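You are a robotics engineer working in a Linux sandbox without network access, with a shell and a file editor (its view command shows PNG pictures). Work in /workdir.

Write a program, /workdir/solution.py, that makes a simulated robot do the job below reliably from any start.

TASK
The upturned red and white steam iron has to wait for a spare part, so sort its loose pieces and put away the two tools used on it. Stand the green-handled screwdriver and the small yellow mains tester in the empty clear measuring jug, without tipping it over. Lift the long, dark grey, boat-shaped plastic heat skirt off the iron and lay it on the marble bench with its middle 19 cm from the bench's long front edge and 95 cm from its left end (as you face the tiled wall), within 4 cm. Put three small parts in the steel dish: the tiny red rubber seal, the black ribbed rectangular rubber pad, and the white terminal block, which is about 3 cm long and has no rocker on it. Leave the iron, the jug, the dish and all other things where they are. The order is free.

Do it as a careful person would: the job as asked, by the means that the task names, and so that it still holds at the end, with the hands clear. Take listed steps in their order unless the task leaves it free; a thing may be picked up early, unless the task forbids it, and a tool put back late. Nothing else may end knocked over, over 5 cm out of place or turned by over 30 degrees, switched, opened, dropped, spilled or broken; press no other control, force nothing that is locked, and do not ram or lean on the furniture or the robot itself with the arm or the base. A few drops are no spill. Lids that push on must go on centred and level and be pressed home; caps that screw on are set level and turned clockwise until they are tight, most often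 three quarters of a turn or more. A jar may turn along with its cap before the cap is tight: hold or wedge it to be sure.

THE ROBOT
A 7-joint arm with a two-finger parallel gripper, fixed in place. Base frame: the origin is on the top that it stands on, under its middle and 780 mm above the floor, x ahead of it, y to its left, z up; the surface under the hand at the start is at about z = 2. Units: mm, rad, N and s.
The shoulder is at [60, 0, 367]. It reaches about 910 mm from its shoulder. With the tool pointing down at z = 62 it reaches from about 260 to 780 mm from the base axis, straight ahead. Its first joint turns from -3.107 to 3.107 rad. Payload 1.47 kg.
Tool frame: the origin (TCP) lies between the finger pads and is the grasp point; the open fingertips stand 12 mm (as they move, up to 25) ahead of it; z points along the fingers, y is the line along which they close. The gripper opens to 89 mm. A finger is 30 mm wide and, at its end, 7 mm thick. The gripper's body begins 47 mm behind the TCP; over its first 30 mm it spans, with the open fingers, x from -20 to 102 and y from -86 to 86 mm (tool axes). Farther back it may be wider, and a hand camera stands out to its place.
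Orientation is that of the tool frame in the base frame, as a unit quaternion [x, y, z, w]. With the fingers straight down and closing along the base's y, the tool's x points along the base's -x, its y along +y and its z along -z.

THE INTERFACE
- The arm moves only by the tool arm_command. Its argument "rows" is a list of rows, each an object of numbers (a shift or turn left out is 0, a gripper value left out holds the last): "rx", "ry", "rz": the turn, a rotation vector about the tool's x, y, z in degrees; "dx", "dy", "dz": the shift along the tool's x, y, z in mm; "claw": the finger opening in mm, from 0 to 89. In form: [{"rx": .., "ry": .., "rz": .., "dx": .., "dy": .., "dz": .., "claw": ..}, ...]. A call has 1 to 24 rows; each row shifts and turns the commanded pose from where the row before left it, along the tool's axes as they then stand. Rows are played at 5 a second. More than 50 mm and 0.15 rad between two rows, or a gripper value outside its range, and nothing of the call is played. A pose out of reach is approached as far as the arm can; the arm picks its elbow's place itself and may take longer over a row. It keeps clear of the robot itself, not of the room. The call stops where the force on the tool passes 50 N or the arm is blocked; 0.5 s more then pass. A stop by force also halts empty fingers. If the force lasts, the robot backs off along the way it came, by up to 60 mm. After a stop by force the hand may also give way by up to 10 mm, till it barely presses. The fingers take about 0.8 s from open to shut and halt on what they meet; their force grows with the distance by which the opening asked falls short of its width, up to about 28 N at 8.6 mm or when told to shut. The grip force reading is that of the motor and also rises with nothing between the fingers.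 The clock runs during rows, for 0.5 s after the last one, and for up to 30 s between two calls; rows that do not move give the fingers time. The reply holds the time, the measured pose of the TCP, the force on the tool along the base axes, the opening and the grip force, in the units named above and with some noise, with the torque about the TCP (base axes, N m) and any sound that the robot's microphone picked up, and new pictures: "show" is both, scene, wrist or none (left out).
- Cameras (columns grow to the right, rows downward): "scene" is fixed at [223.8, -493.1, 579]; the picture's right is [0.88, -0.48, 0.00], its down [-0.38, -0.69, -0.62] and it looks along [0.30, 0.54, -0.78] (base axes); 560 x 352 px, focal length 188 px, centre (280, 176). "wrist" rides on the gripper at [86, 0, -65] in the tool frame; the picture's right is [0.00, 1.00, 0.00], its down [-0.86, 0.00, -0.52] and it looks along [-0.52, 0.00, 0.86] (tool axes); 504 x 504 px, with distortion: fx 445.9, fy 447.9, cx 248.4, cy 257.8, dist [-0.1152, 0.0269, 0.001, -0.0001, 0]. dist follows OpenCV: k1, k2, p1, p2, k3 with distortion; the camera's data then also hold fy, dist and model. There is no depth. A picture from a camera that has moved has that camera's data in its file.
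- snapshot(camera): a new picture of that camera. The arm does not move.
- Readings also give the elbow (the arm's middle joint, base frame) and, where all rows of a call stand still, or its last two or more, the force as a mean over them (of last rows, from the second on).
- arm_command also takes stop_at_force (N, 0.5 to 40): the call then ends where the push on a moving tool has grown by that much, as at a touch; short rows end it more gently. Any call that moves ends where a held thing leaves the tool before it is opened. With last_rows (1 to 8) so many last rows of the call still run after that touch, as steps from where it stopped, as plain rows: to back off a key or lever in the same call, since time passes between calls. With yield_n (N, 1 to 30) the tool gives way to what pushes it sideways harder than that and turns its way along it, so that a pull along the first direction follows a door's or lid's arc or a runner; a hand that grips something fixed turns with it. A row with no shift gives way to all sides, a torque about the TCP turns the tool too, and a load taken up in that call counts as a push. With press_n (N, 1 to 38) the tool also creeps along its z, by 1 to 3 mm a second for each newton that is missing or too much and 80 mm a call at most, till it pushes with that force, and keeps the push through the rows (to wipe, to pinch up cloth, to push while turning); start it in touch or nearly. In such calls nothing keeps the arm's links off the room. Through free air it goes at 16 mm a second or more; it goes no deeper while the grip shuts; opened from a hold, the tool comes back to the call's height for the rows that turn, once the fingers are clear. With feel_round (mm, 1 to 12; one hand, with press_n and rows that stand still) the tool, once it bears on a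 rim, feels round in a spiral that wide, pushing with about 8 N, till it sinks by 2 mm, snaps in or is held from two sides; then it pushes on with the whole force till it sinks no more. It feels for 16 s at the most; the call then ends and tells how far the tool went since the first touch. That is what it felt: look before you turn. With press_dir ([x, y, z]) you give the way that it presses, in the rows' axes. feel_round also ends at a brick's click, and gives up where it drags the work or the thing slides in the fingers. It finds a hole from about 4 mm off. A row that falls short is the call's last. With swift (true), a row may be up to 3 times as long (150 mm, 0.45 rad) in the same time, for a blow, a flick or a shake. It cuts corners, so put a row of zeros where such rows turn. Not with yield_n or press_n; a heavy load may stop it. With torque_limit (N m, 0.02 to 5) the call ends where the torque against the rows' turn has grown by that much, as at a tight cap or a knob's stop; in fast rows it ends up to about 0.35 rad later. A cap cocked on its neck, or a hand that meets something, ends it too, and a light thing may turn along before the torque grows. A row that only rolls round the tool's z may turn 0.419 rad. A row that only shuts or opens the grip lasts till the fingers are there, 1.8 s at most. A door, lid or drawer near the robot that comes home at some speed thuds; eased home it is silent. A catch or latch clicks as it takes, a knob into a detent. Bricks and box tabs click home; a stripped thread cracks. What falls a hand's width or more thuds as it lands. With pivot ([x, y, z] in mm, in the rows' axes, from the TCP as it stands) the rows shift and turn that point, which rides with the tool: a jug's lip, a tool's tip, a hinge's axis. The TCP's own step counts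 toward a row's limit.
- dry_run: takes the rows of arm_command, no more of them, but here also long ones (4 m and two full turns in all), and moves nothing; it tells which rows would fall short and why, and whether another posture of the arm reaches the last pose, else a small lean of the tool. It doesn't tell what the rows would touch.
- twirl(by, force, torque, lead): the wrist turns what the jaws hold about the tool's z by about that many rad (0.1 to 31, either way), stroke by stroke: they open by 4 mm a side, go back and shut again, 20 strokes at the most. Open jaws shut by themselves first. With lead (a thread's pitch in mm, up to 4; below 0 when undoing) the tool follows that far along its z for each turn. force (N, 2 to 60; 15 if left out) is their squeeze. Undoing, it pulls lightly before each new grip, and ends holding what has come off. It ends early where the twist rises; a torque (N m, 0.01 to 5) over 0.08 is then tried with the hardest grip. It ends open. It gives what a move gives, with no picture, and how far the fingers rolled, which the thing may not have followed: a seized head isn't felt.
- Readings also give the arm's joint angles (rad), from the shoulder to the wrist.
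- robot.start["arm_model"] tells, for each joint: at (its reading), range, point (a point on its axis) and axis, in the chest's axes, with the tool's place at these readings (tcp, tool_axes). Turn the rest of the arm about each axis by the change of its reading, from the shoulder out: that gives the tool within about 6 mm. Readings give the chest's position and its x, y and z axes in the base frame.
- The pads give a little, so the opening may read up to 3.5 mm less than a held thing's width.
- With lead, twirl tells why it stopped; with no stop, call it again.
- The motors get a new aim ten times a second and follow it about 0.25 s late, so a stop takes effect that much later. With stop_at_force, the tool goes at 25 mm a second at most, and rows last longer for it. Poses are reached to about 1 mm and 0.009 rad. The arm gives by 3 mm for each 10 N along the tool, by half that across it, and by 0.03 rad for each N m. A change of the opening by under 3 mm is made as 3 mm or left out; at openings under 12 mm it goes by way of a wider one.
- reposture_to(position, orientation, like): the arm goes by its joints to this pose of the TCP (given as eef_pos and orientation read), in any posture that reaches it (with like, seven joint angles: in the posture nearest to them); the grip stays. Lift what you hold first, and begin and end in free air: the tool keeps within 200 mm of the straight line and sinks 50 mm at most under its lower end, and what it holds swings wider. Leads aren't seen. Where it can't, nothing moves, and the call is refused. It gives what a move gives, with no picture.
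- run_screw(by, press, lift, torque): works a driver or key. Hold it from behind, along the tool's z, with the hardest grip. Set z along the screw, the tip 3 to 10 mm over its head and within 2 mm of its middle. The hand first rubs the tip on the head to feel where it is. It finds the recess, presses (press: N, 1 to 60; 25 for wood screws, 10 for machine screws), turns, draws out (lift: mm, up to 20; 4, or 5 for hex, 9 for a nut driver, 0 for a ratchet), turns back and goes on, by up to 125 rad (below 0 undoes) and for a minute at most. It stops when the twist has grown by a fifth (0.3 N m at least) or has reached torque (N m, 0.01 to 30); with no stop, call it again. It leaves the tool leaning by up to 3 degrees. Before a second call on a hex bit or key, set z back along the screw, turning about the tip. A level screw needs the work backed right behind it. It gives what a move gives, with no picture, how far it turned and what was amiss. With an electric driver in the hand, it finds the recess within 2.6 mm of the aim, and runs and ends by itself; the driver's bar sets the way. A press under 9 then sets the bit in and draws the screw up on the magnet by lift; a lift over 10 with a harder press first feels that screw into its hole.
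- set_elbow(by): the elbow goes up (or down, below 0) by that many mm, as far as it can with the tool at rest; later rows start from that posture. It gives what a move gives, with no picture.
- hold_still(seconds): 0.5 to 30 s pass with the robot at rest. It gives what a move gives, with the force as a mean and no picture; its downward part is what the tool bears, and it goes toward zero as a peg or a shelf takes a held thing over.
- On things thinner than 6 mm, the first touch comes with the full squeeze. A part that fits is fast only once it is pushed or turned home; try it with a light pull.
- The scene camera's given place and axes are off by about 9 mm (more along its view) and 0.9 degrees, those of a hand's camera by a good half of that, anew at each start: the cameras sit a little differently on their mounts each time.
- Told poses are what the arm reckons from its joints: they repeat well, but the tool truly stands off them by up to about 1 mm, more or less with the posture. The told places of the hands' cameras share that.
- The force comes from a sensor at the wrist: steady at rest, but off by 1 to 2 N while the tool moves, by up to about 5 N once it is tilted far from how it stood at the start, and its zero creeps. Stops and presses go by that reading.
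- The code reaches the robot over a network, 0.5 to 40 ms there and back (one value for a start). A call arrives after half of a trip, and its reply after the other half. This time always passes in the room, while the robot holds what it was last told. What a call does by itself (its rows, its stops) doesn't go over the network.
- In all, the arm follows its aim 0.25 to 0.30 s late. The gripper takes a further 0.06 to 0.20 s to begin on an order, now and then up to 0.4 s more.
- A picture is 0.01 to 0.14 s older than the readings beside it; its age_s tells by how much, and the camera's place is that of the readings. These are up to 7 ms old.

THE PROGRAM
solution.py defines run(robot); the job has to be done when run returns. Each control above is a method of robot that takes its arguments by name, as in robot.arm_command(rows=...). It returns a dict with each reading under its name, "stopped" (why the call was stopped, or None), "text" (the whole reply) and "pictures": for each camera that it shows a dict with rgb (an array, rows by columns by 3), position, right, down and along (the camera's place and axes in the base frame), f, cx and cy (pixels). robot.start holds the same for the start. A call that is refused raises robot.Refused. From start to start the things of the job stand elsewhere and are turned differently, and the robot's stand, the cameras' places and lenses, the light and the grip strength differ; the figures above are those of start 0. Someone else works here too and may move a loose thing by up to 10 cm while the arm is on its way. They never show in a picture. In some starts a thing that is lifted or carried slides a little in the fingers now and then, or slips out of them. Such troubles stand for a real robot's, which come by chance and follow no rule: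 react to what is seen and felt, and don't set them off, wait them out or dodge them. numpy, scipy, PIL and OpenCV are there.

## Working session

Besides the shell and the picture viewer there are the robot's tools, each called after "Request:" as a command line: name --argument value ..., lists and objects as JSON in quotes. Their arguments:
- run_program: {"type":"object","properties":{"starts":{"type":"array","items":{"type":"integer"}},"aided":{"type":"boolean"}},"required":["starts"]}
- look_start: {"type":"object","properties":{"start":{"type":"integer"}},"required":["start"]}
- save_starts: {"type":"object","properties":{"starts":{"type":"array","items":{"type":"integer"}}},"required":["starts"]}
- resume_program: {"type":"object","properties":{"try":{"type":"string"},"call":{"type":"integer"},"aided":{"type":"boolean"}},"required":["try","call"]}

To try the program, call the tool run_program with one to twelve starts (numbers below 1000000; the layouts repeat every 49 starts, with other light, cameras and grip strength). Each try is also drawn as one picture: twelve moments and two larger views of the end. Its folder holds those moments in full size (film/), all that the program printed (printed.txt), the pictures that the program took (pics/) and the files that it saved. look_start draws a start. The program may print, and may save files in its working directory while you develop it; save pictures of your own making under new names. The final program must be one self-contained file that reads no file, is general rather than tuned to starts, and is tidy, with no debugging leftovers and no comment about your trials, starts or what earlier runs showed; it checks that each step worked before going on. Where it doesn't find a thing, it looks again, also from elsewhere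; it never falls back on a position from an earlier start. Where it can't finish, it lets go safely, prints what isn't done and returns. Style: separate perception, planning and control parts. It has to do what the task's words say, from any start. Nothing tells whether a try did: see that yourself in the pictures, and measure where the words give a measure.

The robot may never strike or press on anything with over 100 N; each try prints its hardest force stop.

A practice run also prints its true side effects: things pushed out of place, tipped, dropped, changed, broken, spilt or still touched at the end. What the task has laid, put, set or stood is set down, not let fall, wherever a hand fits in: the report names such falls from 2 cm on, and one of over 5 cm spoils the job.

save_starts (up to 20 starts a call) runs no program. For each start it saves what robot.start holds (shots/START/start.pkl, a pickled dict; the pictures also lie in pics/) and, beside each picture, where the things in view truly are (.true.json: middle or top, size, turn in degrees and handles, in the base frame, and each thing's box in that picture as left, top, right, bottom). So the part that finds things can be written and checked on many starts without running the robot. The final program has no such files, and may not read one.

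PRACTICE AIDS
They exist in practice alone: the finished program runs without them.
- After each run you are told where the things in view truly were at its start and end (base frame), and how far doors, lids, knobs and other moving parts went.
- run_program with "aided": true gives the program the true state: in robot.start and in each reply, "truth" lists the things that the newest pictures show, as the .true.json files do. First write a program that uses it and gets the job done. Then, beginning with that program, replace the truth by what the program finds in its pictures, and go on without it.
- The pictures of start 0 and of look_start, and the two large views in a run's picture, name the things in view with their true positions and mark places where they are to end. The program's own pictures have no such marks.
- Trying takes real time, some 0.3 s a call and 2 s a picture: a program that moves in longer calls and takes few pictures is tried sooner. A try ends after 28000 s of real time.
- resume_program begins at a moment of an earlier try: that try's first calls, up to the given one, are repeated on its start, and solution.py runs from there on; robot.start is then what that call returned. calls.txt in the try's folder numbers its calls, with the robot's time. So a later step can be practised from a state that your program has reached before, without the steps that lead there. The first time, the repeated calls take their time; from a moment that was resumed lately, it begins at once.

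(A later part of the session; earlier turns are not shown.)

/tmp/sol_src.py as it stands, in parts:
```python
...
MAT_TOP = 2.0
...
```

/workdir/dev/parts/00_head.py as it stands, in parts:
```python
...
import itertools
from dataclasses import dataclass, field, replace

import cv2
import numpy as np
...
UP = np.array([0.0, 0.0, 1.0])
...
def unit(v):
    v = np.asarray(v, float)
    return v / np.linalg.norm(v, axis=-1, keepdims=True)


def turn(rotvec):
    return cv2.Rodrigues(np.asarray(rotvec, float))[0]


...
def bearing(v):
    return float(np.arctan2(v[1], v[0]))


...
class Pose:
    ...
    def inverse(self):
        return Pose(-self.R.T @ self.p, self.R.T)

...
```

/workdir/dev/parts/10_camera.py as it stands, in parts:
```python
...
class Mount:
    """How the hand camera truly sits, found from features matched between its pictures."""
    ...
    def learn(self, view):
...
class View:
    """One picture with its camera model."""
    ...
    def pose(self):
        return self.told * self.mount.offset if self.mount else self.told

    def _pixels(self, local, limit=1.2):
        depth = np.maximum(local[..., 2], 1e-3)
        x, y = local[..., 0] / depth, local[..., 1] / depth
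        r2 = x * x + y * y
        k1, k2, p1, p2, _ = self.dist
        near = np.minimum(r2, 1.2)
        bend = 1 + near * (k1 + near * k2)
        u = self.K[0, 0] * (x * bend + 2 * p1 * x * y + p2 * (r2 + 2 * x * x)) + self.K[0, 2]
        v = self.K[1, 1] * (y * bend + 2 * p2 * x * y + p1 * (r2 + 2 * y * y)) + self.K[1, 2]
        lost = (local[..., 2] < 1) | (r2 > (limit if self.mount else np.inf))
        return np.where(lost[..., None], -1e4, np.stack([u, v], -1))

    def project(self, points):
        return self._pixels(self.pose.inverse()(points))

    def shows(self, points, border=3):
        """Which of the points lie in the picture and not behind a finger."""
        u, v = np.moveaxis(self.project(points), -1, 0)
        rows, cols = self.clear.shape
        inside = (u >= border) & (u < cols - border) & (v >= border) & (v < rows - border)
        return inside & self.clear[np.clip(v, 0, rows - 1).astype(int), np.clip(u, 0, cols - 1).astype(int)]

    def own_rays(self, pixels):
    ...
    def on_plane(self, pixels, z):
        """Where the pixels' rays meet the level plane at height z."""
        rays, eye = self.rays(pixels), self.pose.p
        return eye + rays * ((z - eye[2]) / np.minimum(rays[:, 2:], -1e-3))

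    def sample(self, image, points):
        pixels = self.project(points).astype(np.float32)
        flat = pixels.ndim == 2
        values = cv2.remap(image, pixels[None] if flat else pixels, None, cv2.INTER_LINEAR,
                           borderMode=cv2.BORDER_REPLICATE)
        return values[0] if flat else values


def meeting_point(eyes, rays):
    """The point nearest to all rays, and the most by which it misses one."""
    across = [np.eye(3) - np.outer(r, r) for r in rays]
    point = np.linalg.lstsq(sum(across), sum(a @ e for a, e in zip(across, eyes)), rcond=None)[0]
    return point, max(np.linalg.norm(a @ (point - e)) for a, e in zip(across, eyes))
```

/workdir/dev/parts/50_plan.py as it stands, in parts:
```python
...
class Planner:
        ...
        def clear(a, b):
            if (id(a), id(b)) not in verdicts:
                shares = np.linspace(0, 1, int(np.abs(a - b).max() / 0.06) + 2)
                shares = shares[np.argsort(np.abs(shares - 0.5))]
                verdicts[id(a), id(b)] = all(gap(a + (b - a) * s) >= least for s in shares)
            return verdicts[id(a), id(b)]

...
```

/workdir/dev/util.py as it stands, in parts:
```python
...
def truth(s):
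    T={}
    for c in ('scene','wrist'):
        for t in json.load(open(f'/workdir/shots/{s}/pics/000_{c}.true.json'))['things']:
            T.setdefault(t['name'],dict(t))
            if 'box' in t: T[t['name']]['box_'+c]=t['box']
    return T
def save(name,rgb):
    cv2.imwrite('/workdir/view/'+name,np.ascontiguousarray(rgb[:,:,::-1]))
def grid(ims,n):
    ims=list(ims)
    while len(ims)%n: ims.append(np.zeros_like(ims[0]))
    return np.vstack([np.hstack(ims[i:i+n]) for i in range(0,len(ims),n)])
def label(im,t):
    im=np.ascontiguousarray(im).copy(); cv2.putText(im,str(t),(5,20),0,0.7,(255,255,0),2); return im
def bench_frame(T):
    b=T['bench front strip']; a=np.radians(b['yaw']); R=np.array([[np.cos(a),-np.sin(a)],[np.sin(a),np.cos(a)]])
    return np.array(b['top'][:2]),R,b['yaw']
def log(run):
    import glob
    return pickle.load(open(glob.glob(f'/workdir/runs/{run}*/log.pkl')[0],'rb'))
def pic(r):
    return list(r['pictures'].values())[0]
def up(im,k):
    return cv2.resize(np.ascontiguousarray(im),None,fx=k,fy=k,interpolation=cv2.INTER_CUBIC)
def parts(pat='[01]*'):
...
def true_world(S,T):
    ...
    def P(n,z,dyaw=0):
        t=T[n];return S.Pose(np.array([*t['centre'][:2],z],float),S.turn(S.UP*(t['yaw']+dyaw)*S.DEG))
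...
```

View /workdir/view/a.png

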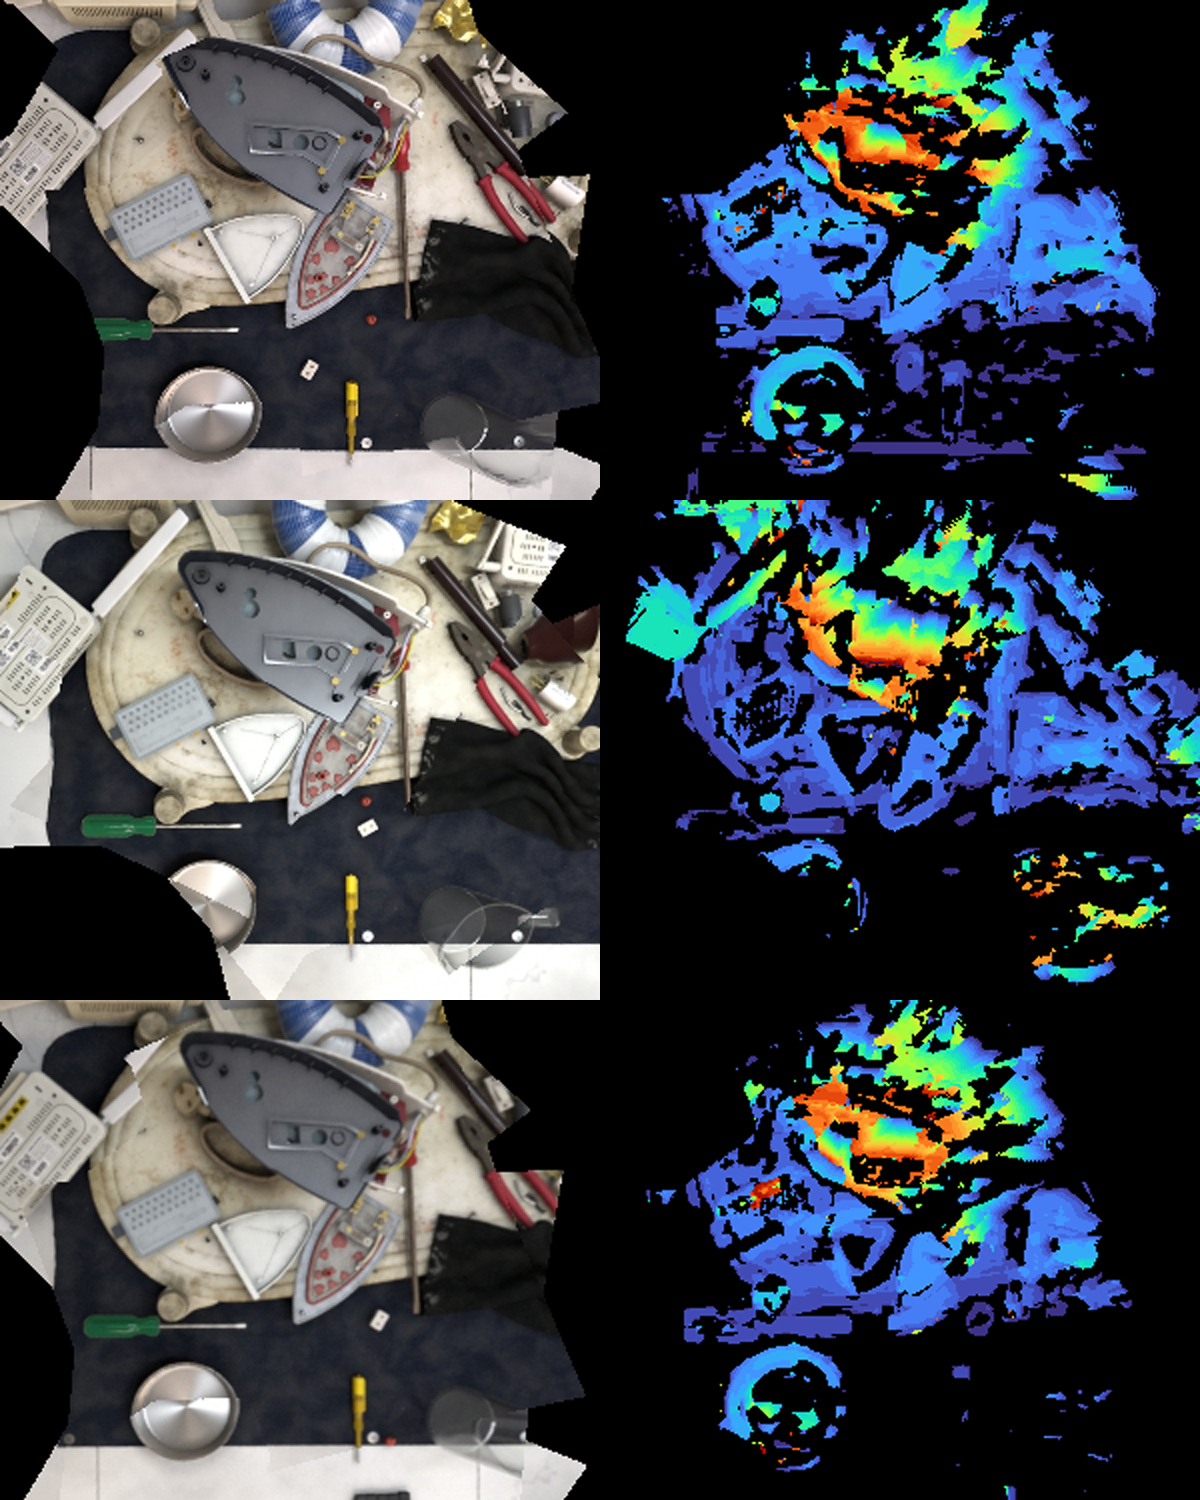

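```bash
cd /workdir/dev; python3 - <<'EOF'
import re
p='parts/00_head.py';s=open(p).read()
s=s.replace("from dataclasses import dataclass, field, replace\n","from dataclasses import dataclass, field, replace\nfrom functools import cached_property\n")
s+='''def upright(p, yaw):
    return Pose(np.array(p, float), turn(UP * yaw))


'''
open(p,'w').write(s)
p='parts/10_camera.py';s=open(p).read()
s=s.replace('''    def _pixels(self, local''','''    @cached_property
    def smooth(self):
        return cv2.GaussianBlur(self.rgb.astype(np.float32), (0, 0), 0.9)

    @cached_property
    def light(self):
        return self.smooth.mean(2)

    @cached_property
    def inner(self):
        """The clear part of the picture, less a small border."""
        return ndimage.binary_erosion(self.clear, iterations=3)

    def _pixels(self, local''')
s=s.replace('''    def shows(self, points, border=3):
        """Which of the points lie in the picture and not behind a finger."""
        u, v = np.moveaxis(self.project(points), -1, 0)
        rows, cols = self.clear.shape
        inside = (u >= border) & (u < cols - border) & (v >= border) & (v < rows - border)
        return inside & self.clear[np.clip(v, 0, rows - 1).astype(int), np.clip(u, 0, cols - 1).astype(int)]
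''','''    def contains(self, pixels):
        rows, cols = self.inner.shape
        return self.inner[np.clip(pixels[..., 1], 0, rows - 1).astype(int),
                          np.clip(pixels[..., 0], 0, cols - 1).astype(int)]

    def shows(self, points):
        """Which of the points lie in the picture and not behind a finger."""
        return self.contains(self.project(points))
''')
s=s.replace('''    def sample(self, image, points):
        pixels = self.project(points).astype(np.float32)
        flat = pixels.ndim == 2
        values = cv2.remap(image, pixels[None] if flat else pixels, None, cv2.INTER_LINEAR,
                           borderMode=cv2.BORDER_REPLICATE)
        return values[0] if flat else values
''','''    def sample(self, image, points):
        return read_at(image, self.project(points))

    def grain(self, point):
        """The size of a pixel at the point, in mm."""
        return float(np.linalg.norm(point - self.pose.p)) / self.K[0, 0]


def read_at(image, pixels):
    pixels = pixels.astype(np.float32)
    flat = pixels.ndim == 2
    values = cv2.remap(image, pixels[None] if flat else pixels, None, cv2.INTER_LINEAR,
                       borderMode=cv2.BORDER_REPLICATE)
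    return values[0] if flat else values


class Chart:
    """A level grid of points along the axes of a frame, to redraw pictures as seen from above."""

    def __init__(self, frame, low, high, step):
        self.frame, self.low, self.step = frame, np.array(low[:2], float), step
        x, y = np.meshgrid(np.arange(low[0], high[0], step), np.arange(low[1], high[1], step))
        self.ground = frame(np.dstack([x, y, np.zeros_like(x)]))
        self.shape = x.shape

    @classmethod
    def around(cls, points, margin, step):
        points = np.atleast_2d(points)
        return cls(upright((0, 0, 0), 0), points.min(0) - margin, points.max(0) + margin, step)

    def at(self, z):
        return self.ground + z * UP

    def cells(self, points):
        return (self.frame.inverse()(points)[..., :2] - self.low) / self.step
''')
open(p,'w').write(s)
EOF
cat > parts/20_bench.py <<'EOF'
# ======================================================================================
# Perception: the bench, the mat and the clutter on it
# ======================================================================================

def marble_borders(view):
    """Points of the bench's plane where marble ends over the duller floor, and the ways into the marble."""
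    blue = cv2.GaussianBlur(view.smooth[..., 2], (0, 0), 1.5)
    edges = (cv2.Canny(blue.astype(np.uint8), 10, 22, L2gradient=True) > 0) & view.inner
    rows, cols = np.nonzero(edges)
    pixels = np.column_stack([cols, rows])[::2].astype(float)
    if len(pixels) < 10:
        return np.empty((0, 3)), np.empty((0, 3))
    slope = unit(np.column_stack([read_at(g, pixels) for g in np.gradient(blue)[::-1]]) + 1e-9)
    points = view.on_plane(pixels, 0)
    inward = np.cross(unit(view.on_plane(pixels + slope[:, ::-1] * [1, -1], 0) - points), UP)
    inward *= np.sign(((view.on_plane(pixels + slope, 0) - points) * inward).sum(1))[:, None]
    inner, outer = (np.array([view.sample(blue, points + side * step * inward) for step in (9, 18, 32)])
                    for side in (1, -1))
    good = ((inner.min(0) > 1.05 * outer.max(0)) & (np.median(outer, 0) > 0.33 * inner.mean(0))
            & (inner.min(0) > 0.82 * inner.max(0)) & (inner.min(0) > 70)
            & view.shows(points + 18 * inward) & view.shows(points - 18 * inward)
            & (np.linalg.norm(points - view.pose.p, axis=1) < 1200))
    return points[good], inward[good]


def find_front_edge(views):
    """A frame on the bench's long front edge: x along it to the right, y in toward the wall. Or None."""
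    borders = [marble_borders(view) for view in views]
    points, inward = (np.vstack(column) for column in zip(*borders))
    owner = np.repeat(np.arange(len(views)), [len(b[0]) for b in borders])
    best, most = None, 25
    for seed in range(0, len(points), max(1, len(points) // 150)):
        centre, normal = points[seed], inward[seed]
        for slack in (16, 10, 7):
            near = (np.abs((points - centre) @ normal) < slack) & (inward @ normal > 0.98)
            if near.sum() < 20:
                break
            centre = points[near].mean(0)
            across = np.cross(np.linalg.svd(points[near] - centre, full_matrices=False)[2][0], UP)
            normal = across * np.sign(across @ normal)
        else:
            counts = np.bincount(owner[near], minlength=len(views))
            confirmed = counts.sum() - counts.max()
            if confirmed > most and centre @ normal < 0 and np.ptp(points[near] @ np.cross(normal, UP)) > 300:
                best, most = upright(normal * (centre @ normal), bearing(normal) - np.pi / 2), confirmed
    return best


def find_left_end(view, edge):
    """How far along the front edge's frame the marble begins, or None if the view doesn't show its corner."""
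    points, inward = marble_borders(view)
    points, inward = edge.inverse()(points), inward @ edge.R
    front = points[(inward[:, 1] > 0.95) & (np.abs(points[:, 1]) < 25), 0]
    end = points[(inward[:, 0] > 0.95) & (points[:, 1] > 0) & (points[:, 1] < 260)]
    if len(end) < 12 or len(front) < 12:
        return None
    support = np.abs(end[:, :1] - end[:, 0]) < 7
    line = end[support[support.sum(1).argmax()]]
    x = float(np.median(line[:, 0]))
    meets_front = line[:, 1].min() < 70 and np.sum(front < x - 30) < 6 and np.sum((front > x) & (front < x + 150)) > 5
    return x if len(line) >= 12 and meets_front else None


def mat_coloured(view):
    """Where the picture is as dark as the navy mat, and no warmer."""
    red, _, blue = np.moveaxis(view.smooth, 2, 0)
    return ((view.light < 74) & (red < 1.22 * blue + 6)).astype(np.float32)


class Bench:
    """The bench's frame (origin at its front left corner), the dark mat, and what stands out from the mat."""

    LEVELS = (14.0, 27.0, 40.0)

    def __init__(self, edge, views):
        self.edge = edge
        self.frame = None
        self.chart = Chart(edge, (-300, 0), (1100, 960), 4.0)
        self.views = []
        self.seen = np.zeros((len(self.LEVELS),) + self.chart.shape, np.float32)
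        self.open = np.zeros_like(self.seen)
        self.mat = self._find_mat(views)
        for view in views:
            self.add(view)

    def _find_mat(self, views):
        ground = self.chart.at(MAT_TOP)
        dark = sum(view.sample(mat_coloured(view), ground) * view.shows(ground) for view in views)
        seen = sum(view.shows(ground) for view in views)
        labels, count = ndimage.label(ndimage.binary_opening(dark > 0.5 * seen, iterations=3))
        mat = np.zeros(self.chart.shape, np.uint8)
        if count:
            rows, cols = np.nonzero(labels == np.bincount(labels.ravel())[1:].argmax() + 1)
            cv2.fillConvexPoly(mat, cv2.convexHull(np.column_stack([cols, rows])), 1)
        return mat > 0

    def add(self, view):
        dark = mat_coloured(view)
        for level, seen, free in zip(self.LEVELS, self.seen, self.open):
            pixels = view.project(self.chart.at(level))
            shown = view.contains(pixels)
            seen += shown
            free += shown * read_at(dark, pixels)

    def ground(self, point):
        """The height of the mat or the marble under the point."""
        return MAT_TOP * float(read_at(self.mat.astype(np.float32), self.chart.cells([point]))[0] > 0.5)

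    def depth_in(self, points):
        return self.edge.inverse()(points)[..., 1]

    def clutter(self):
        """Points round whatever hides the mat from every side: low at its outline, higher farther in."""
        solid = ((self.seen > 0) & (self.open < 0.3 * self.seen)).any(0) & ndimage.binary_erosion(self.mat, iterations=4)
        solid = ndimage.binary_fill_holes(solid)
        labels, _ = ndimage.label(solid)
        solid &= np.bincount(labels.ravel())[labels] * self.chart.step ** 2 > 4000
        depth = ndimage.distance_transform_edt(solid) * self.chart.step
        top = self.chart.ground + np.clip(18 + 0.6 * depth, 48, 125)[..., None] * UP
        outline = solid & (depth < 1.5 * self.chart.step)
        return np.vstack([top[::2, ::2][solid[::2, ::2]]] + [self.chart.at(z)[outline] for z in (12, 24, 36, 48)])


EOF
cat > t7.py <<'EOF'
from util import *
import time
S=parts('[012]*')
ims=[]
for s in (2,8,16,6):
    L=log(f'006_start{s}');T=truth(s)
    o,R,yaw=bench_frame(T);B=S.Pose(np.array([*o,0.]),S.turn(S.UP*yaw*S.DEG))
    m=S.Mount();V=[S.View(pic(r),m) for r in L[:7]]
    for v in V[:5]:m.learn(v)
    t=time.time()
    e=S.find_front_edge(V[1:5]);rel=B.inverse()*e
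    print(s,rel([[700,0,0],[0,0,0]]).round(1).tolist(),np.degrees(S.bearing(rel.R[:,0])).round(2),time.time()-t)
    print([None if x is None else rel([x,0,0]).round(1) for x in [S.find_left_end(v,e) for v in V]])
    b=S.Bench(e,V[:5]);P=b.chart.at(20);im=np.zeros(P.shape,np.uint8)
    for v in (V[0],V[4],V[3],V[2],V[1]):
        k=v.shows(P);im[k]=v.sample(v.rgb,P)[k]
    im[~b.mat]//=2;im=up(im,2)
    for c,z in zip(b.chart.cells(b.clutter()),b.clutter()[:,2]):
        im[int(c[1]*2),int(c[0]*2)]=(0,255,0) if z<49 else (255,0,255)
    ims.append(im[::-1])
save('a.png',grid(ims,2))
EOF
python3 t7.py
```

```text
2 [[47.1, -129.7, 0.0], [-652.8, -124.3, 0.0]] -0.44 0.12917613983154297
[None, None, None, None, None, None, array([-1047.3,  -121.2,     0. ])]
8 [[250.4, -122.7, 0.0], [-449.6, -123.4, 0.0]] 0.06 0.09297037124633789
[None, None, None, None, None, None, None]
16 [[250.8, -126.4, 0.0], [-449.2, -131.0, 0.0]] 0.37 0.07513618469238281
[None, None, None, None, None, None, array([-1055.8,  -135. ,     0. ])]
6 [[1.9, -127.0, 0.0], [-698.1, -130.5, 0.0]] 0.29 0.07850956916809082
[None, None, None, None, None, None, array([-1050.2,  -132.3,     0. ])]
```

View /workdir/view/a.png

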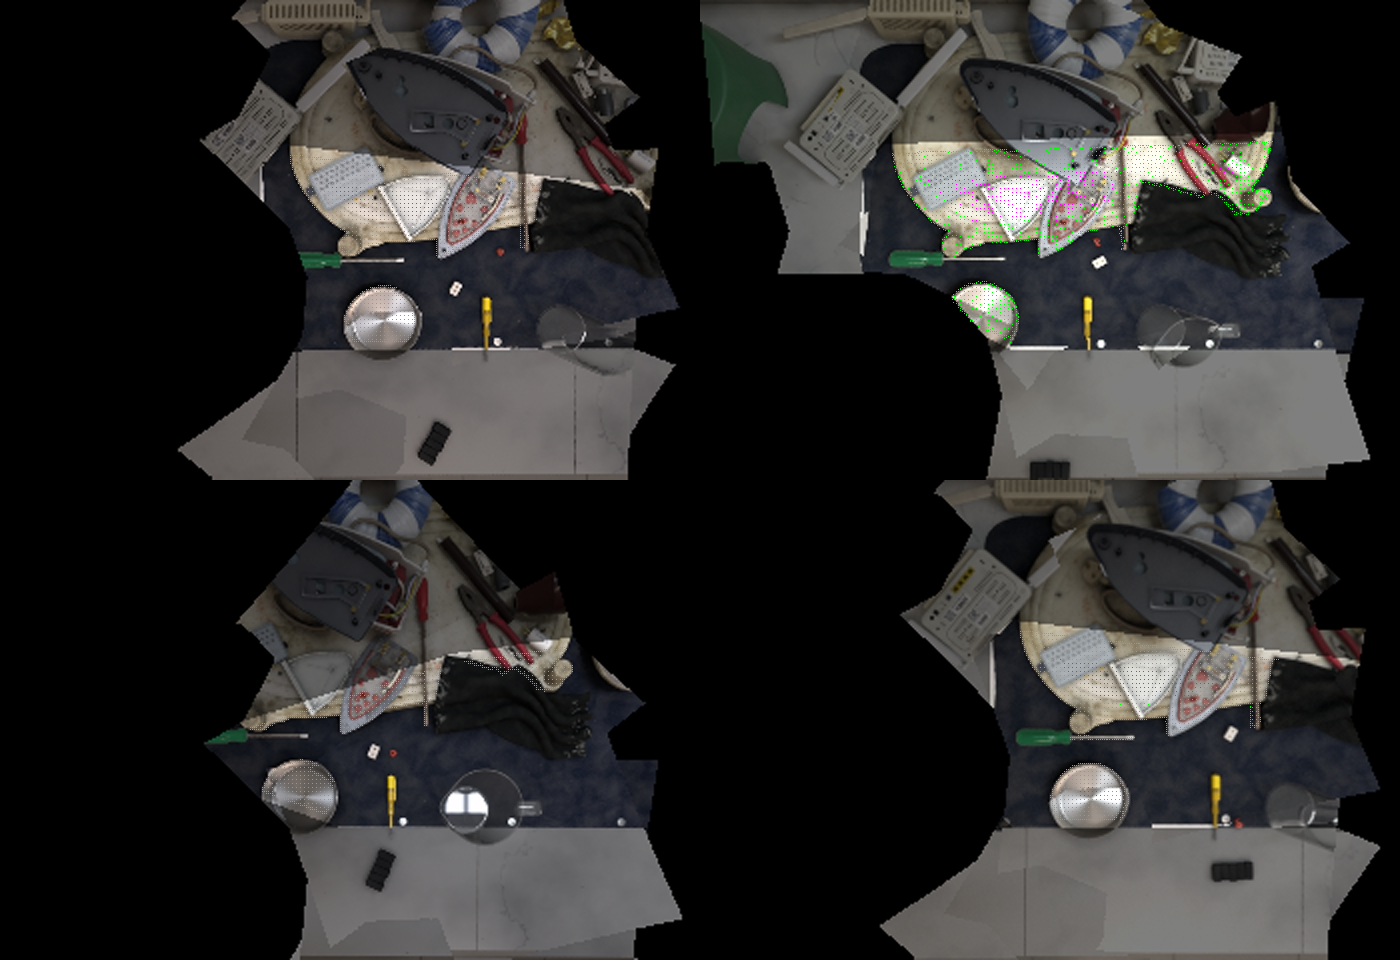

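```bash
cd /workdir/dev; python3 - <<'EOF'
p='parts/20_bench.py';s=open(p).read()
s=s.replace('''        solid = ((self.seen > 0) & (self.open < 0.3 * self.seen)).any(0) & ndimage.binary_erosion(self.mat, iterations=4)
        solid = ndimage.binary_fill_holes(solid)
''','''        behind_marble = np.maximum.accumulate(ndimage.binary_erosion(self.mat, iterations=4), axis=0)
        solid = ndimage.binary_fill_holes(((self.seen > 0) & (self.open < 0.3 * self.seen)).any(0) & behind_marble)
''')
s=s.replace("        self.views = []\n","")
open(p,'w').write(s)
EOF
cat > t8.py <<'EOF'
from util import *
S=parts('[012]*')
L=log('007_start8');T=truth(8);W=true_world(S,T) if 0 else None
ims=[label(pic(L[i])['rgb'],i) for i in (0,3,8,9,10,11,12,13,14)]
save('a.png',cv2.resize(grid(ims,3),None,fx=0.85,fy=0.85,interpolation=cv2.INTER_AREA))
EOF
python3 t8.py; python3 - <<'EOF'
import sys;sys.path.insert(0,'/workdir/dev')
from util import *
for n in ('green screwdriver','red steam seal','terminal block','black ribbed rubber pad','steel parts dish','measuring jug','iron heat skirt'):
    r=[];az=[]
    for s in range(49):
        T=truth(s)
        if n in T: c=T[n]['centre'];r.append(np.hypot(c[0]-60,c[1]));az.append(np.degrees(np.arctan2(c[1],c[0]-60)))
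    print(n,len(r),np.round([min(r),max(r),min(az),max(az)]))
EOF
```

```text
green screwdriver 49 [316. 389.  10.  67.]
red steam seal 48 [408. 735. -24.  49.]
terminal block 47 [378. 733. -20.  38.]
black ribbed rubber pad 49 [293. 817. -68.  12.]
steel parts dish 49 [221. 522. -16.  47.]
measuring jug 49 [609. 836. -33.  17.]
iron heat skirt 49 [579. 643.  17.  65.]
```

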